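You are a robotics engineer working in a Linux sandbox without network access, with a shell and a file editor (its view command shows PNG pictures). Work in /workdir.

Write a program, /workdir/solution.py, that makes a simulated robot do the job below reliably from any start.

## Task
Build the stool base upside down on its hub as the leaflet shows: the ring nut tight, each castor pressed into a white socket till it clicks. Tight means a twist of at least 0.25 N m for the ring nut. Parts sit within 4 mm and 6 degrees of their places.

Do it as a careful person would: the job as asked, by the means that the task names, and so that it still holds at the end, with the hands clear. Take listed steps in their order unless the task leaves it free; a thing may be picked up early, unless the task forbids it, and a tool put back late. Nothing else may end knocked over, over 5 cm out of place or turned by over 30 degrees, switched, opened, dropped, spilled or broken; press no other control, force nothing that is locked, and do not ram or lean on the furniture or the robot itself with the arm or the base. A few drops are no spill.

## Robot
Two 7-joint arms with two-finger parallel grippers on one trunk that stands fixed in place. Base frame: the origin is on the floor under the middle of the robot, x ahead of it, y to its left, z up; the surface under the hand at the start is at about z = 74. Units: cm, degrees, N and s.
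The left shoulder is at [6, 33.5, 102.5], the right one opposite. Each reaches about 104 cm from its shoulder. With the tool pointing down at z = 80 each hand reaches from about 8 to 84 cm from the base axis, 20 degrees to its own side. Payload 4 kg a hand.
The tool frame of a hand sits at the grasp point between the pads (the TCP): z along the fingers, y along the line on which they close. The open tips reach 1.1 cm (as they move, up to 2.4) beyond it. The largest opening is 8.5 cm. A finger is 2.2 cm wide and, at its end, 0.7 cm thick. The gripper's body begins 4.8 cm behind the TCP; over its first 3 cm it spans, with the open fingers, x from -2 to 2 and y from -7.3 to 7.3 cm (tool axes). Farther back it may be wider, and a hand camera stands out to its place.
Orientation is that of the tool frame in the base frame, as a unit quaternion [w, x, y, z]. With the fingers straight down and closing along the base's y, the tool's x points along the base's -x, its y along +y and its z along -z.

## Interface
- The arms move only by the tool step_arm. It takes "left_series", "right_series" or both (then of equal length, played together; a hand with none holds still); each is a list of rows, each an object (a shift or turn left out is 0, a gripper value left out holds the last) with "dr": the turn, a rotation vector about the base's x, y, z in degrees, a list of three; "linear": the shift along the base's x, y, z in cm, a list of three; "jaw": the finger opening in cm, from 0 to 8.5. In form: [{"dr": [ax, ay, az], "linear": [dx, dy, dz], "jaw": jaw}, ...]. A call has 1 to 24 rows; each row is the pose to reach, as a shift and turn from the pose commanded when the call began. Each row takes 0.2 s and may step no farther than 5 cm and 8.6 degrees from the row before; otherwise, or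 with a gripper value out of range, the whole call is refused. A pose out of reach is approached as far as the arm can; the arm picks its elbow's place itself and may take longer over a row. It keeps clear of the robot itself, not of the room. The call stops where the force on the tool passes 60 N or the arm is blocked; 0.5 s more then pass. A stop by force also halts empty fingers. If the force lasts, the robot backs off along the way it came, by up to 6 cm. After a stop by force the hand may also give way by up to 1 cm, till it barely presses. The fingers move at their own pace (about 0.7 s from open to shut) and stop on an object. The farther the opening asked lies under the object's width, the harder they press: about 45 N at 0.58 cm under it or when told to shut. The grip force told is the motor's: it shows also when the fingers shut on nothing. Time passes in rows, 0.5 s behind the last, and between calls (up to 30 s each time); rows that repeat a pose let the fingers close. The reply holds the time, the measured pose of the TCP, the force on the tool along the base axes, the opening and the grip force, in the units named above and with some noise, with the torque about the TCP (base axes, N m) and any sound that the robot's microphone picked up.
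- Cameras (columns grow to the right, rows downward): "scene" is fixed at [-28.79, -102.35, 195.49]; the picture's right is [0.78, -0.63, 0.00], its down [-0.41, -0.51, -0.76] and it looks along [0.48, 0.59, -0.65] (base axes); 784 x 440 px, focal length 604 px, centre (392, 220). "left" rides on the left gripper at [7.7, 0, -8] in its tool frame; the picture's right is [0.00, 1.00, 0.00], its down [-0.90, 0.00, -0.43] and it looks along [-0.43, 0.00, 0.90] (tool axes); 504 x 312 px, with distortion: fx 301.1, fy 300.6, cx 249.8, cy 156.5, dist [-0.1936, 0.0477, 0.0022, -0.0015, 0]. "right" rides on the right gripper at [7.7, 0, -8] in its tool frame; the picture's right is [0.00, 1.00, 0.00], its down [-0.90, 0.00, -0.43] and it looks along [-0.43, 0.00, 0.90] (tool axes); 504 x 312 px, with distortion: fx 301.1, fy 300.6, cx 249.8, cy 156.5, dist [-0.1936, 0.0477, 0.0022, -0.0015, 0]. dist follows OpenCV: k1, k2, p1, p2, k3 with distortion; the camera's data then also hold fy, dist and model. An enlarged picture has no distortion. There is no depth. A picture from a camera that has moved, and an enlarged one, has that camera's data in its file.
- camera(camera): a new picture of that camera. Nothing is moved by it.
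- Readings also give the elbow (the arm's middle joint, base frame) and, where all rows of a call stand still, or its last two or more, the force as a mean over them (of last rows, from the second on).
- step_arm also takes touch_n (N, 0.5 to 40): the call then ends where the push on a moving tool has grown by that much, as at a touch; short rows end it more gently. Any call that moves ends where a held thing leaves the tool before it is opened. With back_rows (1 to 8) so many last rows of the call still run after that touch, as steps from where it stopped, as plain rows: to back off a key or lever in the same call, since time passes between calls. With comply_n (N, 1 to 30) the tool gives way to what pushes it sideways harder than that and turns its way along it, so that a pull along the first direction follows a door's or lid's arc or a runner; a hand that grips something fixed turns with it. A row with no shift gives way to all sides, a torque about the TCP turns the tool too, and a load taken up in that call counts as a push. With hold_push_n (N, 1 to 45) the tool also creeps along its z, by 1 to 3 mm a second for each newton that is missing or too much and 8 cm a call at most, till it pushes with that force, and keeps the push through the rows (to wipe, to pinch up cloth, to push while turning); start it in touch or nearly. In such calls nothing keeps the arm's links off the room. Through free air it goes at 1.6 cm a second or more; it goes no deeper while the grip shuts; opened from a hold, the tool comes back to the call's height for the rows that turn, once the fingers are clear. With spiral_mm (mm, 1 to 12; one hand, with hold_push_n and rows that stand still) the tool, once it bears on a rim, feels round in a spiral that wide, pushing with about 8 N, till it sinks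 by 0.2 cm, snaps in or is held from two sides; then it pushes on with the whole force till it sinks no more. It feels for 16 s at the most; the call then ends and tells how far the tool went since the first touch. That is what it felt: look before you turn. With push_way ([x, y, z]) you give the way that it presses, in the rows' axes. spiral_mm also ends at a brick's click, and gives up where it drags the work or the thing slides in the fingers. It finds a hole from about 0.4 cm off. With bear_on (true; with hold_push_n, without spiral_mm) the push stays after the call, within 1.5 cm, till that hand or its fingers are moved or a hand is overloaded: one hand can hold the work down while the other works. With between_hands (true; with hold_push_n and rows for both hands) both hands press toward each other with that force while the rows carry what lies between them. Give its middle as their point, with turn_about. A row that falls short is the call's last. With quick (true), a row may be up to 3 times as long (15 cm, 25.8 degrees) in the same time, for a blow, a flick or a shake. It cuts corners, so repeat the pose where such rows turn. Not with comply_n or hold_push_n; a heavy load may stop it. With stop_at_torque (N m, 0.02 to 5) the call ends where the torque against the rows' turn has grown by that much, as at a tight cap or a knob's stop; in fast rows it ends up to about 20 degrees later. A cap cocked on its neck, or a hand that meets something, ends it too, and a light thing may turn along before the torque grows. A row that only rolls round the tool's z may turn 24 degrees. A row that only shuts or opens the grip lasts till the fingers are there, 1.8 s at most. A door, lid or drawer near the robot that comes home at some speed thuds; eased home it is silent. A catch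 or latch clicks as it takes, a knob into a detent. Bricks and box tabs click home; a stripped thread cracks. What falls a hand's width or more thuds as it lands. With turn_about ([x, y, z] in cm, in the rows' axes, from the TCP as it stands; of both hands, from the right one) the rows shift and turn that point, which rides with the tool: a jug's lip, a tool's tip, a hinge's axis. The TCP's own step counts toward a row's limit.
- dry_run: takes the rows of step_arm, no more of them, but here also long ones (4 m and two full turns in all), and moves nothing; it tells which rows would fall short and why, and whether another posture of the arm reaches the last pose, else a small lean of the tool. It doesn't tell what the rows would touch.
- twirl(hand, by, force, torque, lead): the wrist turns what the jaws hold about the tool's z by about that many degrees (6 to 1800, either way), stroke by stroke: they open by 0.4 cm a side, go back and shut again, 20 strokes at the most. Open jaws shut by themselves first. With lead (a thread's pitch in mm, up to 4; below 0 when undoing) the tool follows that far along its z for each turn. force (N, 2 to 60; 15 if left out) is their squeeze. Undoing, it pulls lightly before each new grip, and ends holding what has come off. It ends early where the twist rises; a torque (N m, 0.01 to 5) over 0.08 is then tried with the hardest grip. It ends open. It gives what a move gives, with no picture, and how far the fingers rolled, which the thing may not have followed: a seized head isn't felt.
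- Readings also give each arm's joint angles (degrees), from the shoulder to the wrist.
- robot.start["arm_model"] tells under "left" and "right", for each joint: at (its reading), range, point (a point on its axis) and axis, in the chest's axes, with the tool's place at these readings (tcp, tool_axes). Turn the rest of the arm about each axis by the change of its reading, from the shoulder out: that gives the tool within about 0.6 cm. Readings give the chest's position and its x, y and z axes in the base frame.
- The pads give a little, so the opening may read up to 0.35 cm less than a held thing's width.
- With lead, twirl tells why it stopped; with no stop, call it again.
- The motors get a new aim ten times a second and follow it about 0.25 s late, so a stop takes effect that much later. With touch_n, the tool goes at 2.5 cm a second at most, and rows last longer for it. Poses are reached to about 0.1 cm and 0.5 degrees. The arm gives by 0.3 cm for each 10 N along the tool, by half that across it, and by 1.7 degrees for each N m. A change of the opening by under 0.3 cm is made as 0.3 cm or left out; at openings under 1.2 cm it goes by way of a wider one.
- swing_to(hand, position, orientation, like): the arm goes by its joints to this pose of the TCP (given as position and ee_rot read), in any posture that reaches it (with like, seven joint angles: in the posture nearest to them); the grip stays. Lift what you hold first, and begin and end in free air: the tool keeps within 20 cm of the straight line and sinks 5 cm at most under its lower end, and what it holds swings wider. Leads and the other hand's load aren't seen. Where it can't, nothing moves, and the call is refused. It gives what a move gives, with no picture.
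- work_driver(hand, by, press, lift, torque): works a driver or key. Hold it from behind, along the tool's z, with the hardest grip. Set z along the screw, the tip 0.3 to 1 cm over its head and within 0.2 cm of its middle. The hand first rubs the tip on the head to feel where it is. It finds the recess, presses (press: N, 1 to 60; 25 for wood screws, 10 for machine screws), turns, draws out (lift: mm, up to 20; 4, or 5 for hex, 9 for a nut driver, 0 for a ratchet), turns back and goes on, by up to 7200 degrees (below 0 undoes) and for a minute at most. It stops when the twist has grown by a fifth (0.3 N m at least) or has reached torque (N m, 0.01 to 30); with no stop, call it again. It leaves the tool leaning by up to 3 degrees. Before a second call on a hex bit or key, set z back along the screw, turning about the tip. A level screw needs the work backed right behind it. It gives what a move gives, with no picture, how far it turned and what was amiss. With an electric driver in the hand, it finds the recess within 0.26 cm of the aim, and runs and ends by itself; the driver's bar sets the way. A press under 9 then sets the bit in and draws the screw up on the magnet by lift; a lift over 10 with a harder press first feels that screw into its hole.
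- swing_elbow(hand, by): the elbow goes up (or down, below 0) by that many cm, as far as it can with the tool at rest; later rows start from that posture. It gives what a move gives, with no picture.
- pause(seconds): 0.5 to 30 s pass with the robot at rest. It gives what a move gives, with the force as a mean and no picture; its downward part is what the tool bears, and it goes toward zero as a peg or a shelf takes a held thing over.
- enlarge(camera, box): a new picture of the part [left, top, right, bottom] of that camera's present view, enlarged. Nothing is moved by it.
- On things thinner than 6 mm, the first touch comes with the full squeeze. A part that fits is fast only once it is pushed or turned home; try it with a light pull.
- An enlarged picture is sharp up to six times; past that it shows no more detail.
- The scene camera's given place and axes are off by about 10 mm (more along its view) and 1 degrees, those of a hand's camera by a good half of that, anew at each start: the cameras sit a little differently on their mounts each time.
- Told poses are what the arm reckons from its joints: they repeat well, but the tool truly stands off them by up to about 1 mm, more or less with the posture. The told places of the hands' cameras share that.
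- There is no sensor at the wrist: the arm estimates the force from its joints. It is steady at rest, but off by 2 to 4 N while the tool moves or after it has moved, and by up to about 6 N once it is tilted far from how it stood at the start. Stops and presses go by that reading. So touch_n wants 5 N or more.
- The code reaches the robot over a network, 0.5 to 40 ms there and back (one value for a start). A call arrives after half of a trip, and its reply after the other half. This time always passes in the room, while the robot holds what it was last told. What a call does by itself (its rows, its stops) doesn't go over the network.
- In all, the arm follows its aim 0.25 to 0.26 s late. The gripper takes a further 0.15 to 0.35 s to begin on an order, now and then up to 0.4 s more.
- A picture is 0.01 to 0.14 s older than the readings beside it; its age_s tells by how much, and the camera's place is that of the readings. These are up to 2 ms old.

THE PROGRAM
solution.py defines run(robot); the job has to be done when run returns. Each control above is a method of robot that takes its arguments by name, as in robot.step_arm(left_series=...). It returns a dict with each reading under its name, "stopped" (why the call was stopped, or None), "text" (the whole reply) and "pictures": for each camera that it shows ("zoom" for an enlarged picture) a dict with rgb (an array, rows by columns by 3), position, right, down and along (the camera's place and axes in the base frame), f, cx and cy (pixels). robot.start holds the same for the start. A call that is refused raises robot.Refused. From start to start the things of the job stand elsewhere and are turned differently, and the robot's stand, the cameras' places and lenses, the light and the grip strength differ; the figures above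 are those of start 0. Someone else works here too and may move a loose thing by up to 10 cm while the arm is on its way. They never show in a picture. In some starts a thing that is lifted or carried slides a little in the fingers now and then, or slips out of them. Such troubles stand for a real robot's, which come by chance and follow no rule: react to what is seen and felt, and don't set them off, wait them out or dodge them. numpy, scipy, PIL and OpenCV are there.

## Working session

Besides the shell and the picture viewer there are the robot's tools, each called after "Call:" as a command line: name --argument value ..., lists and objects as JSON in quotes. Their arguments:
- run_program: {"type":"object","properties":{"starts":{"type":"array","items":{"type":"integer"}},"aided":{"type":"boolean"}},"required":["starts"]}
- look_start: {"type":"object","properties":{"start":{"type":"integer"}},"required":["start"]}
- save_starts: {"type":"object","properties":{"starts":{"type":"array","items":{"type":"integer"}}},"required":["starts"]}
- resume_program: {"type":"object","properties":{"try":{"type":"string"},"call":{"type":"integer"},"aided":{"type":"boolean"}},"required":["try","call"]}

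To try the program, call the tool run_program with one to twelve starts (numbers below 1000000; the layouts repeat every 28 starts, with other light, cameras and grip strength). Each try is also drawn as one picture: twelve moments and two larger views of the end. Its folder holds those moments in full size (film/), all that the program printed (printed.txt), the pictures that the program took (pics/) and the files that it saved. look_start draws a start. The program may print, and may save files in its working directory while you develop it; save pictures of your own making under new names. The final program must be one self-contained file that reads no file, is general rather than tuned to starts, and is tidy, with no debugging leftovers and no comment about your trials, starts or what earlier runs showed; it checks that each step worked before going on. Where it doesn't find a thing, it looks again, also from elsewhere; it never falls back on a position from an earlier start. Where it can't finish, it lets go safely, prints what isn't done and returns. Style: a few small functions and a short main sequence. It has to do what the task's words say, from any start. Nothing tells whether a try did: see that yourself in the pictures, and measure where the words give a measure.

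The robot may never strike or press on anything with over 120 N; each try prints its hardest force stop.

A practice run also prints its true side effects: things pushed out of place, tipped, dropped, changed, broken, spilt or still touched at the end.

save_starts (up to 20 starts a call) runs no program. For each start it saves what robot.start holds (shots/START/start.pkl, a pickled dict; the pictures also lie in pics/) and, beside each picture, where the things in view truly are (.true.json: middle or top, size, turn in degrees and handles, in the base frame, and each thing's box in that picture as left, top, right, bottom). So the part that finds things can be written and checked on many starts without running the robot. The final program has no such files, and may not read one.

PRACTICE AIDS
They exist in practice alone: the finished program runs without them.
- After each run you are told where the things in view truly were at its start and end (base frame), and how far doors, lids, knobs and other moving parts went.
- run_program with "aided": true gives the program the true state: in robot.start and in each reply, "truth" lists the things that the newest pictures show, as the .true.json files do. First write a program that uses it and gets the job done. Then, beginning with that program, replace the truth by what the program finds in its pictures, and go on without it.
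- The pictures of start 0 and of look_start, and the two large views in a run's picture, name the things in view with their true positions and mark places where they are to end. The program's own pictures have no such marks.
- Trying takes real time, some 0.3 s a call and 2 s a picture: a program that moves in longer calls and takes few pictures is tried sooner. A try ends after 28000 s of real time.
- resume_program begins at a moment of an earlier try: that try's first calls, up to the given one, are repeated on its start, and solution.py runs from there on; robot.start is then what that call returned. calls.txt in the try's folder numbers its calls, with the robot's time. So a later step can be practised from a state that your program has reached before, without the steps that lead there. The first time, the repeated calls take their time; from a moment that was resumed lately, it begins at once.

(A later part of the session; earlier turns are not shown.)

Call:
run_program --starts '[5,0,2,6,7,12,13,14]' --aided true

```text
start 5: the program ran to its end; ended at 1481 s after 1079 calls; force stops 0; side effects: none; picture: runs/025_start5/film.png
truly, at the start (base frame, cm): stool leg middle [49.3, 20.6, 76.8], turned 94.0 degrees; white socket middle [73.2, -28.5, 76.1], turned -90.0 degrees; stool leg middle [56.3, 29.8, 77.8], turned 90.0 degrees; white socket middle [78.0, -34.7, 76.1], turned -123.0 degrees; stool leg middle [62.4, 29.8, 77.8], turned 90.0 degrees; white socket middle [83.8, -40.2, 76.1], turned 150.0 degrees; stool leg middle [82.2, 6.7, 76.8], turned -47.0 degrees; white socket middle [82.7, -53.1, 75.2], turned 135.0 degrees; stool leg middle [73.9, 26.3, 76.8], turned 147.0 degrees; white socket middle [75.6, -50.5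, 74.9], turned 8.0 degrees; clamp plate middle [51.5, -26.1, 75.4], turned 90.0 degrees; stool castor middle [60.8, -52.8, 76.0], turned 26.0 degrees; stool castor middle [63.2, -16.1, 76.9], turned 49.0 degrees; stool castor middle [70.3, -43.7, 76.9], turned 101.0 degrees; stool castor middle [61.2, -37.9, 76.9], turned 94.0 degrees; stool castor middle [54.4, -50.9, 76.1], turned -85.0 degrees
truly, at the end (base frame, cm): stool leg middle [79.4, -3.1, 78.4], turned -1.0 degrees; white socket middle [73.1, -21.2, 80.5], turned -34.0 degrees; stool leg middle [58.2, 4.1, 78.4], turned 143.0 degrees; stool leg middle [57.9, -9.7, 78.4], turned -145.0 degrees; white socket middle [52.5, 8.4, 80.5], turned -113.0 degrees; stool leg middle [71.0, -14.2, 78.4], turned -73.0 degrees; white socket middle [86.6, -3.2, 80.5], turned 129.0 degrees; stool leg middle [71.4, 8.2, 78.4], turned 71.0 degrees; white socket middle [52.0, -13.7, 80.5], turned -158.0 degrees; clamp plate middle [67.6, -2.9, 79.4], turned 115.0 degrees; stool castor middle [51.6, 9.2, 83.1], turned 139.0 degrees; stool castor middle [72.1, -20.4, 83.1], turned 142.0 degrees; stool castor middle [72.7, 14.5, 83.1], turned -155.0 degrees; stool castor middle [52.4, -14.9, 83.1], turned -67.0 degrees; stool castor middle [85.5, -3.8, 83.1], turned -150.0 degrees; ring nut middle [67.5, -2.9, 80.9], turned -130.0 degrees
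[102 217s 314] survey [67.53 -2.89 79.11] r[ 0.  0. -0.] [1, 1, 5, 5, 5] drift [ 0.02 -0.12  0.08] [0.05 0.15 0.01]
[920 1262s] fit_castor: the right hand  in row 6 (right hand): the held thing left the tool; 
[944 1303s 2262] look_for castor [ 62.07 -52.15  82.34]
[1072 1475s] The stool base is built.
[1075 1480s 2565] end [1, 1, 5, 5, 5] aside scc presses 5

start 0: the program ran to its end; ended at 1368 s after 994 calls; force stops 0; side effects: none; picture: runs/025_start0/film.png
truly, at the start (base frame, cm): stool leg middle [50.0, 33.4, 76.8], turned 82.0 degrees; white socket middle [69.7, -15.7, 76.1], turned -155.0 degrees; stool leg middle [56.3, 39.8, 77.8], turned 90.0 degrees; white socket middle [75.4, -22.8, 76.1], turned 99.0 degrees; stool leg middle [62.4, 39.8, 77.8], turned 90.0 degrees; white socket middle [71.6, -29.5, 76.1], turned 0.0 degrees; stool leg middle [76.3, 36.5, 76.8], turned 156.0 degrees; white socket middle [74.6, -41.0, 75.2], turned 146.0 degrees; stool leg middle [84.2, -9.0, 76.8], turned -50.0 degrees; white socket middle [78.0, -31.8, 76.1], turned 65.0 degrees; clamp plate middle [54.5, -17.8, 75.4], turned -90.0 degrees; stool castor middle [53.2, -44.0, 76.0], turned 79.0 degrees; stool castor middle [53.2, -21.2, 77.9], turned -116.0 degrees; stool castor middle [67.2, -10.5, 76.9], turned 118.0 degrees; stool castor middle [58.8, -28.2, 78.4], turned 0.0 degrees; stool castor middle [66.5, -30.5, 77.0], turned 87.0 degrees
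truly, at the end (base frame, cm): stool leg middle [71.3, 18.2, 78.4], turned 71.0 degrees; white socket middle [52.0, -3.7, 80.5], turned 66.0 degrees; stool leg middle [58.0, 14.1, 78.4], turned 143.0 degrees; white socket middle [73.2, -11.1, 80.5], turned 143.0 degrees; stool leg middle [58.0, 0.3, 78.4], turned -145.0 degrees; white socket middle [52.3, 18.4, 80.5], turned 114.0 degrees; stool leg middle [71.1, -4.2, 78.4], turned -73.0 degrees; stool leg middle [79.2, 7.0, 78.4], turned 0.0 degrees; white socket middle [86.4, 6.9, 80.5], turned 112.0 degrees; clamp plate middle [67.5, 7.1, 79.4], turned 163.0 degrees; stool castor middle [72.5, 24.7, 83.1], turned -167.0 degrees; stool castor middle [72.3, -10.3, 83.1], turned 139.0 degrees; stool castor middle [50.8, -3.6, 83.1], turned 172.0 degrees; stool castor middle [87.4, 7.5, 83.1], turned 32.0 degrees; stool castor middle [51.1, 18.8, 83.1], turned 157.0 degrees; ring nut middle [67.5, 7.0, 80.9], turned 45.0 degrees
[100 190s 293] survey [67.49  6.98 79.03] r[0.  0.  0.1] [1, 1, 5, 5, 5] drift [ 0.   -0.11  0.09] [-0.01  0.12 -0.05]
[985 1357s] The stool base is built.
[988 1368s 2493] end [1, 1, 5, 5, 5] aside cc presses 5

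start 2: the program ran to its end; ended at 1495 s after 1071 calls; force stops 0; side effects: none; picture: runs/025_start2/film.png
truly, at the start (base frame, cm): stool leg middle [50.6, 30.2, 76.8], turned 86.0 degrees; white socket middle [59.8, -34.9, 76.1], turned -95.0 degrees; stool leg middle [56.3, 34.8, 77.8], turned 90.0 degrees; white socket middle [63.7, -34.8, 76.1], turned -73.0 degrees; stool leg middle [62.4, 34.8, 77.8], turned 90.0 degrees; white socket middle [82.2, -34.6, 76.1], turned 33.0 degrees; stool leg middle [68.5, 34.8, 77.8], turned 90.0 degrees; white socket middle [47.9, -45.6, 75.2], turned -170.0 degrees; stool leg middle [83.0, 29.7, 76.8], turned 120.0 degrees; white socket middle [72.4, -48.9, 75.2], turned 168.0 degrees; clamp plate middle [50.3, -19.0, 75.4], turned -83.0 degrees; stool castor middle [61.1, -12.5, 76.9], turned -32.0 degrees; stool castor middle [53.1, -34.8, 77.8], turned 126.0 degrees; stool castor middle [58.1, -48.1, 76.0], turned -3.0 degrees; stool castor middle [65.6, -29.2, 76.9], turned 108.0 degrees; stool castor middle [77.7, -47.7, 76.0], turned 71.0 degrees
truly, at the end (base frame, cm): stool leg middle [79.4, 1.9, 78.4], turned 0.0 degrees; white socket middle [52.5, 13.3, 80.5], turned 32.0 degrees; stool leg middle [71.3, 13.1, 78.4], turned 71.0 degrees; white socket middle [51.9, -8.8, 80.5], turned 157.0 degrees; stool leg middle [57.9, -4.8, 78.4], turned -146.0 degrees; white socket middle [86.6, 1.8, 80.5], turned 108.0 degrees; stool leg middle [58.2, 9.0, 78.4], turned 143.0 degrees; stool leg middle [71.0, -9.2, 78.4], turned -73.0 degrees; clamp plate middle [67.6, 2.0, 79.4], turned -10.0 degrees; stool castor middle [52.7, -7.9, 83.1], turned 51.0 degrees; stool castor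 middle [87.6, 2.5, 83.1], turned 31.0 degrees; stool castor middle [72.9, -17.2, 83.1], turned -101.0 degrees; stool castor middle [73.3, 18.8, 83.1], turned -110.0 degrees; stool castor middle [51.3, 12.8, 83.1], turned -156.0 degrees; ring nut middle [67.5, 2.0, 80.9], turned -129.0 degrees
[101 218s 325] survey [67.46  2.16 79.02] r[0.  0.  0.5] [1, 1, 5, 4, 5] drift [-0.01  0.06  0.02] [ 0.11  0.04 -0.05]
[992 1371s 2409] look_for castor [67.46  2.16 79.02]
[1067 1490s] The stool base is built.
[1070 1495s 2613] end [1, 1, 5, 5, 5] aside lccc presses 5

start 6: the program ran to its end; ended at 1627 s after 1123 calls; force stops 0; side effects: none; picture: runs/025_start6/film.png
truly, at the start (base frame, cm): stool leg middle [50.2, 44.8, 77.8], turned 90.0 degrees; white socket middle [76.7, -12.3, 76.1], turned 129.0 degrees; stool leg middle [56.3, 44.8, 77.8], turned 90.0 degrees; white socket middle [73.5, -20.3, 76.1], turned -28.0 degrees; stool leg middle [62.4, 44.8, 77.8], turned 90.0 degrees; white socket middle [68.7, -24.5, 76.1], turned 135.0 degrees; stool leg middle [81.1, 23.9, 76.8], turned -75.0 degrees; white socket middle [63.8, -7.9, 76.1], turned -91.0 degrees; stool leg middle [75.7, 42.7, 76.8], turned 132.0 degrees; white socket middle [78.7, -31.9, 76.1], turned -94.0 degrees; clamp plate middle [55.4, -12.2, 75.4], turned -88.0 degrees; stool castor middle [59.6, -39.9, 77.2], turned 56.0 degrees; stool castor middle [51.8, -23.2, 78.4], turned 0.0 degrees; stool castor middle [72.1, -30.3, 77.2], turned -148.0 degrees; stool castor middle [58.8, -23.2, 78.4], turned 0.0 degrees; stool castor middle [66.6, -35.2, 76.1], turned -146.0 degrees
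truly, at the end (base frame, cm): stool leg middle [58.1, 19.1, 78.4], turned 143.0 degrees; white socket middle [73.8, 30.0, 80.5], turned 105.0 degrees; stool leg middle [71.0, 0.8, 78.4], turned -72.0 degrees; white socket middle [52.4, 23.5, 80.5], turned -17.0 degrees; stool leg middle [71.3, 23.2, 78.4], turned 71.0 degrees; white socket middle [52.0, 1.2, 80.5], turned -19.0 degrees; stool leg middle [79.3, 11.9, 78.4], turned -1.0 degrees; white socket middle [86.5, 11.8, 80.5], turned -41.0 degrees; stool leg middle [57.9, 5.3, 78.4], turned -145.0 degrees; clamp plate middle [67.5, 12.1, 79.4], turned -49.0 degrees; stool castor middle [51.0, 0.4, 83.1], turned -143.0 degrees; stool castor middle [51.9, 22.4, 83.1], turned -112.0 degrees; stool castor middle [72.7, 29.4, 83.1], turned -151.0 degrees; stool castor middle [72.4, -6.9, 83.1], turned -132.0 degrees; stool castor middle [85.3, 11.5, 83.1], turned -167.0 degrees; ring nut middle [67.5, 12.0, 80.9], turned 1.0 degrees
[101 192s 299] survey [67.55 11.98 79.04] r[0.  0.  0.3] [1, 1, 5, 5, 5] drift [-0.07 -0.08  0.05] [ 0.09  0.11 -0.05]
[307 385s] fit_leg: no leg could be picked up
[347 465s 749] look_for leg [67.55 11.98 79.04]
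[347 465s] fit_leg: no leg could be picked up
[464 717s 1066] look_for leg [67.55 11.98 79.04]
[1118 1616s] The stool base is built.
[1122 1627s 2747] end [1, 1, 5, 5, 5] aside cc presses 5

start 7: the program ran to its end; ended at 1442 s after 1050 calls; force stops 0; side effects: none; picture: runs/025_start7/film.png
truly, at the start (base frame, cm): stool leg middle [50.2, 44.8, 77.8], turned 90.0 degrees; white socket middle [78.7, -19.2, 76.1], turned -83.0 degrees; stool leg middle [56.3, 44.8, 77.8], turned 90.0 degrees; white socket middle [71.5, -20.9, 76.1], turned -154.0 degrees; stool leg middle [62.4, 44.8, 77.8], turned 90.0 degrees; white socket middle [82.9, -23.7, 76.1], turned 156.0 degrees; stool leg middle [81.4, 35.4, 76.8], turned -106.0 degrees; white socket middle [82.1, -32.7, 76.1], turned 72.0 degrees; stool leg middle [68.8, 37.9, 76.8], turned 88.0 degrees; white socket middle [66.5, -42.2, 74.9], turned 110.0 degrees; clamp plate middle [54.5, -12.8, 75.4], turned -90.0 degrees; stool castor middle [53.8, -37.8, 76.0], turned -174.0 degrees; stool castor middle [63.5, -45.1, 76.0], turned 119.0 degrees; stool castor middle [58.8, -30.5, 78.4], turned 0.0 degrees; stool castor middle [63.4, -23.2, 76.9], turned 139.0 degrees; stool castor middle [66.4, -36.9, 77.2], turned 176.0 degrees
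truly, at the end (base frame, cm): stool leg middle [71.4, 23.3, 78.4], turned 71.0 degrees; white socket middle [73.2, -6.1, 80.5], turned -73.0 degrees; stool leg middle [58.2, 19.1, 78.4], turned 144.0 degrees; white socket middle [86.4, 11.7, 80.5], turned -52.0 degrees; stool leg middle [57.9, 5.3, 78.4], turned -145.0 degrees; white socket middle [52.1, 1.1, 80.5], turned -86.0 degrees; stool leg middle [79.2, 11.8, 78.4], turned -1.0 degrees; white socket middle [73.8, 30.1, 80.5], turned 171.0 degrees; stool leg middle [71.0, 0.8, 78.4], turned -73.0 degrees; white socket middle [52.4, 23.3, 80.5], turned -46.0 degrees; clamp plate middle [67.6, 12.1, 79.4], turned 161.0 degrees; stool castor middle [72.2, -5.3, 83.1], turned 138.0 degrees; stool castor middle [85.3, 11.1, 83.1], turned -152.0 degrees; stool castor middle [74.7, 30.9, 83.1], turned 42.0 degrees; stool castor middle [51.2, 23.5, 83.1], turned 172.0 degrees; stool castor middle [50.9, 1.0, 83.1], turned -174.0 degrees
[99 191s 281] survey [67.44 12.07 79.01] r[0. 0. 0.] [1, 1, 5, 5, 5] drift [ 0.03 -0.03  0.05] [0.08 0.1  0.05]
[340 447s 723] lower leg l 2.59 [2.1 0.  0.5]
[941 1271s] fit_castor: the right hand fell short
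[1043 1431s] The stool base is built.
[1047 1442s 2580] end [1, 1, 5, 5, 5] aside cc presses 6

start 12: the program ran to its end; ended at 1681 s after 1177 calls; force stops 0; side effects: none; picture: runs/025_start12/film.png
truly, at the start (base frame, cm): stool leg middle [50.2, 39.8, 77.8], turned 90.0 degrees; white socket middle [72.1, -16.2, 76.1], turned -12.0 degrees; stool leg middle [56.3, 39.8, 77.8], turned 90.0 degrees; white socket middle [84.2, -20.9, 76.1], turned 96.0 degrees; stool leg middle [62.4, 39.8, 77.8], turned 90.0 degrees; white socket middle [77.0, -16.1, 76.1], turned -108.0 degrees; stool leg middle [69.6, 30.4, 76.8], turned -103.0 degrees; white socket middle [66.9, -33.8, 76.1], turned 100.0 degrees; stool leg middle [82.2, 3.6, 76.8], turned -91.0 degrees; white socket middle [73.5, -33.4, 76.1], turned 134.0 degrees; clamp plate middle [50.8, -15.7, 75.4], turned 146.0 degrees; stool castor middle [50.5, -41.3, 76.0], turned 154.0 degrees; stool castor middle [45.1, -29.3, 76.0], turned 111.0 degrees; stool castor middle [79.0, -38.9, 76.6], turned -104.0 degrees; stool castor middle [60.5, -25.9, 76.9], turned -29.0 degrees; stool castor middle [60.7, -41.1, 77.1], turned 68.0 degrees
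truly, at the end (base frame, cm): stool leg middle [58.1, 14.1, 78.4], turned 143.0 degrees; white socket middle [52.0, -3.8, 80.5], turned 27.0 degrees; stool leg middle [57.9, 0.3, 78.4], turned -145.0 degrees; stool leg middle [71.4, 18.3, 78.4], turned 70.0 degrees; stool leg middle [71.0, -4.2, 78.4], turned -73.0 degrees; white socket middle [52.3, 18.4, 80.5], turned -19.0 degrees; stool leg middle [79.3, 7.0, 78.4], turned -1.0 degrees; white socket middle [73.1, -11.1, 80.5], turned -130.0 degrees; clamp plate middle [67.5, 7.1, 79.4], turned -155.0 degrees; stool castor middle [51.6, -4.9, 83.1], turned -114.0 degrees; stool castor middle [85.3, 6.9, 83.1], turned 178.0 degrees; stool castor middle [72.8, 25.7, 83.1], turned 147.0 degrees; stool castor middle [71.9, -11.1, 83.1], turned -178.0 degrees; stool castor middle [53.1, 19.3, 83.1], turned 52.0 degrees; ring nut middle [67.5, 7.1, 80.9], turned -129.0 degrees
[101 197s 307] survey [67.46  7.03 78.99] r[0.  0.  0.3] [1, 1, 5, 5, 5] drift [-0.   -0.05  0.01] [0.05 0.04 0.01]
[334 440s] fit_leg: the leg can't be made out in the fingers
[846 1159s] fit_castor: the castor can't be made out in the fingers
[915 1286s 2178] look_for castor [52.57  6.99 78.15]
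[1171 1675s] The stool base is built.
[1174 1681s 2848] end [1, 1, 5, 5, 5] aside ccc presses 5

start 13: the program ran to its end; ended at 3601 s after 2063 calls; force stops 0; side effects: none; picture: runs/025_start13/film.png
truly, at the start (base frame, cm): stool leg middle [50.2, 34.8, 77.8], turned 90.0 degrees; white socket middle [68.9, -34.1, 76.1], turned 61.0 degrees; stool leg middle [56.3, 34.8, 77.8], turned 90.0 degrees; white socket middle [79.6, -20.8, 76.1], turned -1.0 degrees; stool leg middle [62.4, 34.8, 77.8], turned 90.0 degrees; white socket middle [80.4, -30.2, 76.1], turned 3.0 degrees; stool leg middle [68.5, 34.8, 77.8], turned 90.0 degrees; white socket middle [65.1, -48.6, 75.2], turned 125.0 degrees; stool leg middle [83.8, 37.0, 76.6], turned -2.0 degrees; white socket middle [49.7, -46.4, 75.2], turned 15.0 degrees; clamp plate middle [50.7, -19.9, 75.4], turned -134.0 degrees; stool castor middle [51.8, -40.5, 78.4], turned 0.0 degrees; stool castor middle [64.1, -8.7, 77.0], turned 46.0 degrees; stool castor middle [77.5, -47.3, 76.0], turned 10.0 degrees; stool castor middle [58.8, -33.2, 78.4], turned 0.0 degrees; stool castor middle [60.2, -46.5, 76.1], turned 131.0 degrees
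truly, at the end (base frame, cm): stool leg middle [58.1, 9.1, 78.4], turned 143.0 degrees; white socket middle [54.4, -19.3, 76.1], turned 120.0 degrees; stool leg middle [79.4, 1.8, 78.4], turned -1.0 degrees; white socket middle [86.6, 1.7, 80.5], turned -25.0 degrees; stool leg middle [71.3, 13.2, 78.4], turned 71.0 degrees; white socket middle [73.0, -16.1, 80.5], turned -17.0 degrees; stool leg middle [57.9, -4.7, 78.4], turned -145.0 degrees; white socket middle [52.3, 13.5, 80.5], turned -49.0 degrees; stool leg middle [71.0, -9.2, 78.4], turned -74.0 degrees; clamp plate middle [67.5, 2.1, 79.4], turned -65.0 degrees; stool castor middle [51.8, -40.5, 78.4], turned 0.0 degrees; stool castor middle [53.9, 2.1, 76.9], turned -173.0 degrees; stool castor middle [77.5, -47.3, 76.0], turned 10.0 degrees; stool castor middle [58.8, -33.2, 78.4], turned 0.0 degrees; stool castor middle [60.2, -46.5, 76.1], turned 131.0 degrees; ring nut middle [67.5, 2.0, 80.9], turned 125.0 degrees
[102 215s 308] survey [67.5   2.06 79.  ] r[ 0.   0.  -0.1] [1, 1, 5, 5, 5] drift [ 0.09 -0.07  0.15] [-0.02  0.05 -0.01]
[658 944s] fit_socket: the socket can't be made out in the fingers
[738 1048s] fit_socket: no socket could be picked up
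[871 1309s 2121] look_for socket [67.5   2.06 79.  ]
[871 1309s] fit_socket: no socket could be picked up
[928 1420s 2261] look_for socket [67.5   2.06 79.  ]
[957 1467s 2316] look_for socket [ 42.68 -17.15  75.7 ]
[957 1467s] fit_socket: no socket could be picked up
[1014 1578s 2438] look_for socket [67.5   2.06 79.  ]
[1154 1863s 2770] look_for socket [40.96 19.02 74.4 ]
[1154 1863s] fit_socket: no socket could be picked up
[1268 2085s 3005] look_for socket [67.5   2.06 79.  ]
[1268 2085s] fit_socket: no socket could be picked up
[1382 2305s 3229] look_for socket [67.5   2.06 79.  ]
[1382 2305s] fit_socket: no socket could be picked up
[1496 2523s 3467] look_for socket [67.5   2.06 79.  ]
[1496 2523s] fit_socket: no socket could be picked up
[1708 2930s] fit_socket: a socket is missing
[1880 3252s 4291] look_for socket [67.5   2.06 79.  ]
[1880 3252s] fit_socket: no socket could be picked up
[1937 3364s 4414] look_for socket [67.5   2.06 79.  ]
[2063 3601s] run:1715 run:1618 persist:1602 fit_socket:1581 _dfetch:1692 fetch:1420 <genexpr>:1420 g:1676 set_aside:1405 grab:1358 g:1676 look_for:1218 look_round:1204 face:1140 go:1136 travel:1040 swing:1013 _dcall:1642 KeyboardInterrupt('cap')
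[2063 3601s 4674] end [1, 1, 5, 0, 4] aside cs presses None

start 14: the program ran to its end; ended at 1575 s after 1131 calls; force stops 0; side effects: none; picture: runs/025_start14/film.png
truly, at the start (base frame, cm): stool leg middle [46.6, 39.5, 76.3], turned 65.0 degrees; white socket middle [77.5, -19.4, 76.1], turned -171.0 degrees; stool leg middle [56.3, 44.8, 77.8], turned 90.0 degrees; white socket middle [77.3, -15.0, 76.1], turned -26.0 degrees; stool leg middle [62.4, 44.8, 77.8], turned 90.0 degrees; white socket middle [80.4, -24.9, 76.1], turned 143.0 degrees; stool leg middle [68.5, 44.8, 77.8], turned 90.0 degrees; white socket middle [49.8, -45.6, 74.9], turned 98.0 degrees; stool leg middle [83.8, 42.7, 76.8], turned 56.0 degrees; white socket middle [53.3, -38.4, 75.2], turned 7.0 degrees; clamp plate middle [51.3, -16.0, 75.4], turned 57.0 degrees; stool castor middle [47.3, -35.2, 76.0], turned 168.0 degrees; stool castor middle [63.1, 0.7, 76.9], turned 28.0 degrees; stool castor middle [76.8, -34.5, 76.4], turned -53.0 degrees; stool castor middle [66.3, -23.7, 76.9], turned 177.0 degrees; stool castor middle [57.1, -38.5, 76.1], turned 134.0 degrees
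truly, at the end (base frame, cm): stool leg middle [70.9, 0.8, 78.4], turned -72.0 degrees; white socket middle [73.1, -6.0, 80.5], turned -133.0 degrees; stool leg middle [71.3, 23.2, 78.4], turned 71.0 degrees; white socket middle [86.5, 11.8, 80.5], turned 27.0 degrees; stool leg middle [58.0, 19.1, 78.4], turned 143.0 degrees; white socket middle [73.7, 30.0, 80.5], turned 144.0 degrees; stool leg middle [57.8, 5.2, 78.4], turned -145.0 degrees; stool leg middle [79.3, 11.9, 78.4], turned -1.0 degrees; white socket middle [51.9, 1.1, 80.5], turned -103.0 degrees; clamp plate middle [67.5, 12.1, 79.4], turned 25.0 degrees; stool castor middle [52.8, 22.4, 83.1], turned -66.0 degrees; stool castor middle [73.1, -4.8, 83.1], turned 92.0 degrees; stool castor middle [51.2, 2.1, 83.1], turned 126.0 degrees; stool castor middle [85.3, 11.4, 83.1], turned -165.0 degrees; stool castor middle [72.9, 30.9, 83.1], turned 132.0 degrees; ring nut middle [67.5, 12.0, 80.9], turned 22.0 degrees
[101 189s 269] survey [67.45 12.07 79.02] r[0.  0.  0.1] [1, 1, 5, 5, 5] drift [ 0.   -0.12  0.06] [ 0.02  0.05 -0.06]
[115 214s] fit_leg: the left hand  in row 7 (left hand): the held thing left the tool; 
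[137 256s 350] look_for leg [68.53 39.93 85.03]
[735 1024s 1729] look_for socket [ 49.63 -45.33  75.44]
[1059 1471s] fit_castor: the right arm's swing  (right hand): the held thing left the tool; 
[1082 1510s 2548] look_for castor [ 71.89 -27.64  90.39]
[1119 1564s] The stool base is built.
[1122 1575s 2652] end [1, 1, 5, 5, 5] aside scc presses 5
```

```bash
cd /workdir && cat dev/lg.sh; grep -n "FETCH socket" runs/025_start13/log.txt | head -20; awk '/^\[(6[0-9][0-9]|7[0-9][0-9]) /' runs/025_start13/log.txt | cut -c1-260 | head -170
```

```text
# lg.sh run from to : condensed log
awk -v a=$2 -v b=$3 '{n=substr($1,2)+0} n>=a && n<=b' /workdir/runs/$1*/log.txt | sed -e "s/'linear': //; s/'dr': //; s/stopped in row/ROW/; s/: the force on the tool changed.*got/ touch/; s/ [0-9]*\] / /; s/step_ //; s/  */ /g" | cut -c1-${4:-230}
300:[499 760s 1358] FETCH socket
333:[544 813s 1445] FETCH socket
367:[590 864s 1537] FETCH socket
401:[633 914s 1624] FETCH socket
452:[693 1002s 1738] FETCH socket
485:[738 1048s 1816] FETCH socket
499:[760 1096s 1875] FETCH socket
556:[873 1316s 2128] FETCH socket
599:[959 1473s 2322] FETCH socket
696:[1156 1870s 2777] FETCH socket
754:[1270 2092s 3011] FETCH socket
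812:[1384 2311s 3234] FETCH socket
870:[1498 2530s 3473] FETCH socket
979:[1710 2933s 3903] FETCH socket
1069:[1882 3259s 4299] FETCH socket
[600 885s 1564] r step_ 1 {'linear': [-0.07, 0.02, -0.09], 'dr': [0.16, -0.07, -0.45]}  -> [ 79.8  -30.09  82.32] g 3.55 F [ 0.9  1.3 -1.3] q  
[601 888s 1567] r step_ 7 {'linear': [0.13, -0.03, -3.38], 'dr': [0.08, -0.08, 0.12]} {'touch_n': 12} -> [ 79.97 -29.98  78.99] g 3.55 F [ 0.2  1.5 -0.7] q  
[602 890s 1571] r step_ 1 {'jaw': 0.0}  -> [ 79.98 -30.14  79.02] g 2.21 F [ 1.3  2.4 -1.9] q  
[603 892s 1574] r step_ 7 {'linear': [-0.05, 0.02, 6.42], 'dr': [-0.27, 0.13, 0.07]}  -> [ 79.93 -30.07  85.44] g 2.21 F [-0.2  0.8 -2.6] q  
[604 893s 1576] r step_ 3 {'linear': [0.0, 0.0, 7.56], 'dr': [0.0, 0.0, 0.0]}  -> [ 79.91 -30.08  92.91] g 2.21 F [ 0.1 -0.2 -1.4] q  
[605 896s 1582] r swing 0   -> [ 72.83 -15.82  93.  ] g 2.21 F [ 1.6  0.2 -0.9] q [ 18  49   1  54   9  65 -38] 
[606 897s 1584] r step_ 2 {'linear': [0.04, -0.04, -4.36], 'dr': [-0.15, -0.03, 0.03]}  -> [ 72.94 -15.89  88.6 ] g 2.21 F [ 0.4 -1.4 -0.4] q  
[613 899s 1592]   track register leg [611, 613] sup 0.61 moved [-0.35 -0.03 -0.07] [ 0. -0. -0.]
[613 899s 1592]   track aligned leg [611] sup 0.55 moved [ 0.01  0.   -0.01] [-0.  0. -0.]
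[613 899s 1592]   track aligned leg [613] sup 0.69 moved [-0.01 -0.03 -0.01] [ 0.  0. -0.]
[613 899s 1593]   track in_fingers socket [611, 613] sup 0.85 moved [-0.16  0.1  -0.1 ] [ 0.6  0.2 -0.3]
[614 901s 1596] r step_ 1 {'linear': [-0.25, -0.07, -2.48], 'dr': [-0.72, -0.37, -0.01]}  -> [ 72.67 -15.93  86.25] g 2.21 F [ 0.5  0.6 -0.2] q  
[621 903s 1604]   track register leg [619, 621] sup 0.57 moved [ 0.02 -0.03 -0.01] [-0. -0. -0.]
[621 903s 1604]   track aligned leg [619] sup 0.52 moved [0.01 0.   0.02] [-0. -0. -0.]
[621 903s 1604]   track aligned leg [621] sup 0.60 moved [-0.01 -0.02 -0.01] [ 0.  0. -0.]
[621 903s 1604]   track in_fingers socket [619, 621] sup 0.84 moved [ 0.04 -0.02 -0.03] [-0.4 -0.7  0.2]
[622 905s 1607] r step_ 1 {'linear': [0.04, -0.05, 0.02], 'dr': [0.82, 0.76, -0.04]}  -> [ 72.74 -15.99  86.21] g 2.21 F [ 1.4  1.6 -0.9] q  
[622 905s 1607] lined up socket [16.    0.    3.43] r[ 0.  -0.  74.8]
[623 908s 1612] r step_ 9 {'linear': [-0.06, -0.01, -2.06], 'dr': [0.11, -0.07, 0.01]} {'touch_n': 10} -> [ 72.66 -16.01  84.05] g 2.21 F [ 0.8  0.8 -1. ] q  
[623 908s 1612] lower socket r -0.34 [ 0.8  0.8 -1. ]
[624 909s 1615] r step_ 1 {'jaw': 3.51}  -> [ 72.64 -16.01  84.16] g 3.52 F [ 0.   0.2 -1.6] q  
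[625 910s 1616] r step_ 4 {'linear': [0.0, 0.0, 6.5], 'dr': [0.0, 0.0, 0.0]}  -> [ 72.61 -16.05  90.6 ] g 3.52 F [ 0.6  0.7 -2.6] q  
[626 912s 1618] r step_ 1 {'jaw': 8.5}  -> [ 72.63 -16.05  90.62] g 8.52 F [ 0.9  0.9 -2.3] q  
[633 914s 1623]   track register leg [631, 633] sup 0.50 moved [0.   0.04 0.01] [-0. -0. -0.]
[633 914s 1624]   track aligned leg [631] sup 0.50 moved [ 0.01 -0.    0.05] [-0. -0. -0.]
[633 914s 1624]   track aligned leg [633] sup 0.49 moved [-0.04 -0.02 -0.01] [ 0. -0. -0.]
[633 914s 1624]   track inspect socket [631, 633] sup 0.88 moved [-0.02  0.05  0.01] [ 0.2 -0.1 -0.2]
[633 914s 1624] FETCH socket
[634 920s 1633] r step_ 1 {'linear': [0.0, 0.0, 2.38], 'dr': [0.0, 0.0, 0.0]}  -> [ 72.61 -16.04  92.94] g 8.47 F [ 1.5  1.3 -2.5] q  
[635 921s 1635] r swing 0   -> [ 68.9  -33.94  93.02] g 8.52 F [-0.2  0.4 -1.8] q [ -1  49   0  52   0  79 -20] 
[636 922s 1636] r step_ 3 {'linear': [-0.01, -0.0, -7.57], 'dr': [-0.05, 0.36, 0.17]}  -> [ 68.88 -33.94  85.47] g 8.52 F [ 1.   0.5 -1.6] q  
[643 925s 1640]   track inspect socket [641] sup 0.91 moved [ 0.04 -0.06  0.03] [-0.1 -0.5  0. ]
[644 926s 1641] r step_ 1 {'jaw': 3.6}  -> [ 68.86 -33.95  85.47] g 3.64 F [ 0.5  0.5 -1.5] q  
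[645 927s 1642] r step_ 1 {'linear': [0.05, -0.04, -3.0], 'dr': [-0.07, -0.84, -0.29]}  -> [ 68.95 -33.92  82.45] g 3.64 F [0.  0.5 0.1] q  
[646 929s 1643] r step_ 7 {'linear': [-0.04, -0.07, -3.48], 'dr': [-0.15, -0.01, 0.18]} {'touch_n': 12} -> [ 68.86 -34.03  78.88] g 3.64 F [-1.3  0.8 -0.6] q  
[647 930s 1645] r step_ 1 {'jaw': 0.0}  -> [ 68.88 -34.07  78.92] g 2.33 F [-0.6  2.8 -1.1] q  
[648 932s 1648] r step_ 7 {'linear': [0.03, 0.08, 6.55], 'dr': [0.09, 0.06, -0.07]}  -> [ 68.86 -34.    85.49] g 2.33 F [-0.6  0.  -1.9] q  
[649 934s 1650] r step_ 3 {'linear': [0.0, 0.0, 7.51], 'dr': [0.0, 0.0, 0.0]}  -> [ 68.87 -34.    92.97] g 2.33 F [-1.2  0.4 -3.1] q  
[650 940s 1659] r swing 0   -> [52.08 -9.05 93.02] g 1.36 F [ 1.6 -0.5 -1.2] q [  29   34    3   82   -2   64 -140] 
[651 941s 1660] r step_ 2 {'linear': [0.04, 0.04, -4.35], 'dr': [0.01, -0.08, -0.14]}  -> [52.2  -8.98 88.7 ] g 1.36 F [-0.2  0.2 -2.5] q  
[658 944s 1667]   track register leg [656, 658] sup 0.67 moved [-0.19  0.33  0.03] [ 0.1 -0.1 -0. ]
[658 944s 1668]   track aligned leg [656] sup 0.68 moved [-0.05 -0.03  0.06] [ 0.1 -0.  -0. ]
[658 944s 1668]   track aligned leg [658] sup 0.84 moved [0.02 0.05 0.04] [ 0.  -0.  -0.1]
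[658 944s 1668]   track in_fingers socket [656, 658] sup 0.21 moved [-0.17  0.1  -0.37] [-3.   1.6 -0.3]
[658 944s 1668]   track in_fingers socket [656, 658] sup 0.35 moved [-0.11 -0.36  0.99] [-2.1  0.7  0.3]
[658 944s 1668]   track in_fingers socket [656, 658] sup 0.39 moved [-0.87 -1.35 -1.97] [ 2.2 -2.  -1.1]
[658 944s 1668]   track in_fingers socket [656, 658] sup 0.38 moved [-0.92 -1.43 -1.98] [ 1.8 -0.7 -0.3]
[658 944s 1669]   track in_fingers socket [656, 658] sup 0.28 moved [-0.92 -1.55 -1.84] [ 3.  -2.7 -0.4]
[658 944s 1669]   track in_fingers socket [656, 658] sup 0.46 moved [-1.1  -1.7  -1.67] [ 3.9 -1.9  0.5]
[658 944s 1669]   track in_fingers socket [656, 658] sup 0.23 moved [-0.74 -1.06 -0.54] [ 1.1 -1.8 -0.4]
[658 944s 1669]   track in_fingers socket [656, 658] sup 0.30 moved [-0.58 -1.02 -0.13] [-4.9  4.1 -0.1]
[658 944s 1669] TROUBLE fit_socket: the socket can't be made out in the fingers
[661 952s 1680] r step_ 14 {'linear': [0.0, 0.0, 6.5], 'dr': [0.0, 0.0, 0.0]} {'touch_n': 20} -> [52.14 -9.   95.16] g 1.36 F [ 0.2  1.4 -1.7] q  
[662 959s 1691] r swing 0   -> [ 58.47 -18.92  92.96] g 1.36 F [-0.6  1.1 -1.6] q [ 14  37  -1  76   1  67 -15] 
[663 960s 1693] r step_ 3 {'linear': [-0.01, -0.0, -10.01], 'dr': [0.0, -0.0, -0.11]}  -> [ 58.45 -18.92  82.91] g 1.36 F [ 0.   0.2 -1.4] q  
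[670 962s 1699]   track in_fingers socket [668, 670] sup 0.17 moved [-0.   -0.02 -0.02] [ 0.1 -0.5  0. ]
[670 962s 1699]   track in_fingers socket [668, 670] sup 0.29 moved [ 0.63 -0.14  1.32] [ 0.4 -0.8 -0. ]
[670 962s 1699]   track in_fingers socket [668, 670] sup 0.31 moved [ 0.47 -0.14  1.34] [-0.5  2.1  0.2]
[670 962s 1699]   track in_fingers socket [668, 670] sup 0.22 moved [ 0.61 -0.18  1.53] [ 0.4  0.  -0.4]
[670 962s 1699]   track in_fingers socket [668, 670] sup 0.22 moved [0.13 0.07 1.73] [ 0.  -0.4 -0.3]
[670 962s 1699]   track in_fingers socket [668, 670] sup 0.29 moved [-0.1   0.13  1.68] [0.8 4.9 0. ]
[670 962s 1699]   track in_fingers socket [668, 670] sup 0.21 moved [-0.31  0.05  1.56] [-1.4  1.6 -0.2]
[670 962s 1699]   track in_fingers socket [668, 670] sup 0.19 moved [-0.82 -0.01  0.9 ] [ 0.1 -3.3 -1.1]
[671 967s 1705] r step_ 14 {'linear': [0.02, -0.0, -4.11], 'dr': [0.0, -0.0, -0.11]} {'touch_n': 10} -> [ 58.44 -18.92  78.87] g 1.36 F [ 0.2  0.3 -0.8] q  
[672 968s 1707] r step_ 1 {'jaw': 2.66}  -> [ 58.44 -18.92  78.88] g 2.64 F [ 0.7 -0.1 -0.4] q  
[673 969s 1708] r step_ 2 {'linear': [0.0, 0.0, 6.5], 'dr': [0.0, 0.0, 0.0]}  -> [ 58.43 -18.94  85.38] g 2.64 F [ 0.1  1.4 -0.8] q  
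[674 970s 1709] r step_ 3 {'linear': [0.0, 0.0, 7.62], 'dr': [0.0, 0.0, 0.0]}  -> [ 58.47 -18.91  93.  ] g 2.64 F [ 0.7  1.2 -1.4] q  
[675 978s 1715] r swing 0   -> [ 42.94 -14.36 100.47] g 2.64 F [ 0.3  1.  -2. ] q [  66   17   52  100  -16   65 -159] 
[676 980s 1716] r step_ 1 {'jaw': 8.5}  -> [ 42.94 -14.36 100.46] g 8.52 F [ 0.3  1.1 -1.9] q  
[682 993s 1727] r swing 0   -> [ 46.82   0.3  100.4 ] g 8.52 F [ 0.8 -0.5 -2.3] q [40 32 -3 70  6 78 76] 
[688 1001s 1734] r swing 0   -> [ 51.1   -8.97 102.54] g 8.52 F [-0.3  1.6 -1.1] q [ 36  17   2  94  14  53 -41] 
[693 1002s 1737]   track inspect castor [681, 687, 693] sup 0.79 moved [ 0.05  0.01 -0.09] [1.  0.6 0.3]
[693 1002s 1737]   track inspect socket [681, 687, 693] sup 0.22 moved [-0.03 -0.    0.  ] [-0.  -0.1  0. ]
[693 1002s 1737] spot plate 0s []
[693 1002s 1737] spot ring nut 0s []
[693 1002s 1737] spot leg 0s []
[693 1002s 1737] spot castor 0s [(array([ 59.16, -47.13,  76.14]), 89), (array([52.59,  2.18, 76.9 ]), 94), (array([ 58.93, -33.03,  79.63]), 1), (array([ 51.91, -40.33,  79.6 ]), 2), (array([ 78.76, -47.03,  75.94]), 97)]
[693 1002s 1738] spot socket 0s [(array([ 65.  , -48.48,  75.23]), 0), (array([ 54.4 , -19.18,  76.17]), 179)]
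[693 1002s 1738] FETCH socket
[694 1009s 1744] r swing 0   -> [ 65.   -48.52  92.93] g 8.52 F [-0.3  1.3 -2.4] q [-14  46   1  58  -1  76  -7] 
[695 1010s 1745] r step_ 3 {'linear': [0.0, 0.04, -8.35], 'dr': [0.0, 0.0, -0.13]}  -> [ 65.04 -48.42  84.69] g 8.52 F [-0.4  0.6 -0.7] q  
[702 1012s 1749]   track inspect socket [700] sup 0.80 moved [ 0.05 -0.03 -0.05] [-0.3 -0.9  0.5]
[703 1014s 1750] r step_ 1 {'jaw': 3.6}  -> [ 65.01 -48.43  84.66] g 3.6 F [ 0.9  0.6 -1.5] q  
[704 1015s 1751] r step_ 1 {'linear': [-0.0, -0.07, -3.13], 'dr': [-0.13, -0.86, 0.86]}  -> [ 65.09 -48.52  81.53] g 3.6 F [ 0.3  0.3 -0.3] q  
[705 1017s 1752] r step_ 8 {'linear': [-0.08, 0.02, -3.5], 'dr': [-0.23, -0.25, -0.19]} {'touch_n': 12} -> [ 64.95 -48.47  78.01] g 3.6 F [ 0.3  0.4 -0.7] q  
[706 1018s 1754] r step_ 1 {'jaw': 0.0}  -> [ 64.95 -48.47  78.01] g 2.23 F [ 0.2  0.8 -0.3] q  
[707 1020s 1757] r step_ 7 {'linear': [0.06, -0.03, 6.52], 'dr': [0.08, 0.15, -0.19]}  -> [ 65.02 -48.54  84.57] g 2.23 F [ 0.   0.9 -1.2] q  
[708 1021s 1759] r step_ 3 {'linear': [0.0, 0.0, 8.43], 'dr': [0.0, 0.0, 0.0]}  -> [ 64.92 -48.5   93.  ] g 2.23 F [ 1.1 -0.2 -2.5] q  
[709 1028s 1771] r swing 0   -> [52.14 13.31 92.95] g 2.23 F [ 0.6  0.6 -1.6] q [ 44  54  -3  42   3  84 122] 
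[710 1030s 1772] r step_ 2 {'linear': [-0.02, -0.03, -4.24], 'dr': [-0.13, 0.12, 0.2]}  -> [52.07 13.26 88.71] g 2.23 F [ 1.7  1.  -0.8] q  
[717 1032s 1780]   track register leg [715, 717] sup 0.63 moved [0.14 0.35 0.13] [-0. -0.  0.]
[717 1032s 1780]   track aligned leg [715] sup 0.74 moved [ 0.03 -0.   -0.07] [-0.  0.  0.]
[717 1032s 1780]   track aligned leg [717] sup 0.85 moved [ 0.11 -0.08 -0.03] [-0.1 -0.1 -0.1]
[717 1032s 1780]   track in_fingers socket [715, 717] sup 0.84 moved [-0.18  0.12  0.18] [ 0.1 -0.6  0. ]
[718 1034s 1785] r step_ 1 {'linear': [0.4, 0.26, -2.57], 'dr': [0.2, 0.43, 0.01]}  -> [52.57 13.4  86.26] g 2.23 F [-0.6  1.2 -1.1] q  
[719 1036s 1788] r step_ 1 {'linear': [-0.1, 0.12, -0.1], 'dr': [-0.18, 0.01, 0.01]}  -> [52.41 13.69 86.04] g 2.23 F [-0.4  1.6 -1.1] q  
[726 1038s 1796]   track register leg [724, 726] sup 0.65 moved [-0.05  0.05  0.03] [ 0. -0. -0.]
[726 1038s 1796]   track aligned leg [724] sup 0.79 moved [ 0.01  0.   -0.03] [ 0. -0. -0.]
[726 1038s 1796]   track aligned leg [726] sup 0.83 moved [ 0.17 -0.09 -0.02] [ 0.  -0.1 -0. ]
[726 1038s 1796]   track in_fingers socket [724, 726] sup 0.82 moved [-0.07  0.03  0.03] [ 0.2 -0.2 -0.6]
[727 1040s 1799] r step_ 1 {'linear': [0.07, -0.14, 0.1], 'dr': [-0.42, 0.19, -0.01]}  -> [52.46 13.48 86.14] g 2.23 F [ 1.   1.  -0.9] q  
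[727 1040s 1799] lined up socket [16.   -0.    3.43] r[ 0.   0.  44.6]
[728 1042s 1804] r step_ 9 {'linear': [0.03, 0.07, -2.03], 'dr': [0.01, -0.08, -0.01]} {'touch_n': 10} -> [52.48 13.56 84.18] g 2.23 F [ 0.3 -0.1 -1. ] q  
[728 1042s 1804] lower socket r -0.18 [ 0.3 -0.1 -1. ]
[729 1043s 1806] r step_ 1 {'jaw': 3.53}  -> [52.49 13.57 84.2 ] g 3.52 F [ 0.5  0.2 -0.3] q  
[730 1045s 1808] r step_ 4 {'linear': [0.0, 0.0, 6.5], 'dr': [0.0, 0.0, 0.0]}  -> [52.54 13.64 90.71] g 3.52 F [ 0.  -0.4 -1.1] q  
[731 1046s 1809] r step_ 1 {'jaw': 8.5}  -> [52.55 13.6  90.71] g 8.52 F [ 0.4  2.8 -2.2] q  
[738 1048s 1816]   track register leg [736, 738] sup 0.56 moved [ 0.05 -0.02  0.  ] [-0.  0. -0.]
[738 1048s 1816]   track aligned leg [736] sup 0.54 moved [ 0.03 -0.02 -0.1 ] [-0.   0.  -0.1]
[738 1048s 1816]   track aligned leg [738] sup 0.78 moved [ 0.11 -0.07 -0.01] [ 0.  -0.1 -0.1]
[738 1048s 1816]   track inspect socket [736, 738] sup 0.90 moved [ 0.05  0.04 -0.01] [ 0.1 -0.  -1.2]
[738 1048s 1816] FETCH socket
[738 1048s 1817] aside socket False [ 54.4  -19.18  76.17]
[738 1048s 1817] TROUBLE fit_socket: no socket could be picked up
[741 1057s 1826] r step_ 14 {'linear': [0.0, 0.0, 6.5], 'dr': [0.0, 0.0, 0.0]} {'touch_n': 20} -> [52.55 13.55 97.12] g 8.52 F [ 0.3  0.6 -1.2] q  
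[742 1068s 1838] r swing 0   -> [ 55.89 -33.25 109.32] g 8.52 F [-1.2  2.3 -0.4] q [-18  23   1  76 -31  82 -84] 
[743 1073s 1843] l swing 0   -> [ 43.26  18.92 100.47] g 8.47 F [ 0.3 -0.5  0.7] q [  66   17   60  103  -18   66 -151] 
[749 1087s 1857] l swing 0   -> [ 47.2    4.33 100.42] g 8.47 F [ 0.8 -0.3  1.4] q [37 28 -1 76  5 76 81] 
[755 1094s 1866] l swing 0   -> [ 51.47  13.61 102.59] g 8.47 F [ 0.7 -1.2  1.1] q [ 30  14   1  97  12  51 -35] 
[760 1096s 1870]   track inspect castor [748, 754, 760] sup 0.73 moved [ 0.07 -0.23 -0.11] [-1.9 -0.3  0.5]
[760 1096s 1870] spot plate 0s []
[760 1096s 1870] spot ring nut 0s []
[760 1096s 1870] spot leg 0s []
[760 1096s 1870] spot castor 0s [(array([ 59.16, -47.13,  76.14]), 89), (array([52.65,  1.95, 76.79]), 95), (array([ 58.93, -33.03,  79.63]), 1), (array([ 51.91, -40.33,  79.6 ]), 2), (array([ 78.76, -47.03,  75.94]), 97)]
[760 1096s 1875] spot socket 4s []
[760 1096s 1875] FETCH socket
[761 1112s 1889] l swing 0   -> [ 58.21   7.39 100.42] g 8.47 F [0.6 0.4 0.5] q [  1  47 -58  62  40  84 160] 
[767 1117s 1896] l swing 0   -> [ 58.99  -4.64 100.38] g 8.47 F [ 0.6 -0.5  0.2] q [ 37  52  -1  32   6  95 103] 
[773 1126s 1906] l swing 0   -> [ 66.4    2.07 102.55] g 8.47 F [-0.2 -1.1  1.7] q [ 32  40   0  56  12  67 -35] 
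[778 1127s 1910]   track inspect castor [766, 772, 778] sup 0.74 moved [-0.06  0.04  0.02] [ 1.3 -0.4 -0.2]
[778 1127s 1910] spot plate 0s []
[778 1127s 1910] spot ring nut 0s []
[778 1127s 1910] spot leg 0s []
[778 1127s 1910] spot castor 0s [(array([ 59.16, -47.13,  76.14]), 89), (array([52.59,  1.99, 76.82]), 95), (array([ 58.93, -33.03,  79.63]), 1), (array([ 51.91, -40.33,  79.6 ]), 2), (array([ 78.76, -47.03,  75.94]), 97)]
[778 1127s 1914] spot socket 4s []
[779 1139s 1923] l swing 0   -> [68.32  8.5  99.33] g 8.47 F [ 0.4 -1.4  0.9] q [  30   47   25   47  -21   80 -162] 
[785 1156s 1936] l swing 0   -> [66.47  0.03 99.36] g 8.47 F [ 1.4 -0.3  0.5] q [ 31  53  -2  33   8  87 138] 
[791 1166s 1947] l swing 0   -> [ 76.     2.04 102.35] g 8.47 F [ 0.3 -1.1  1.1] q [ 29  52   2  34  11  72 -30] 
[796 1168s 1949] spot plate 0s []
[796 1168s 1949] spot ring nut 0s []
[796 1168s 1949] spot leg 0s []
[796 1168s 1949] spot castor 0s [(array([ 59.16, -47.13,  76.14]), 89), (array([52.59,  1.99, 76.82]), 95), (array([ 58.93, -33.03,  79.63]), 1), (array([ 51.91, -40.33,  79.6 ]), 2), (array([ 78.76, -47.03,  75.94]), 97)]
[796 1168s 1956] spot socket 7s []
[797 1184s 1972] l swing 0   -> [ 46.25   7.42 100.49] g 8.47 F [ 1.7 -0.8  0.6] q [  5  27 -42  86  20  69 160] 
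```

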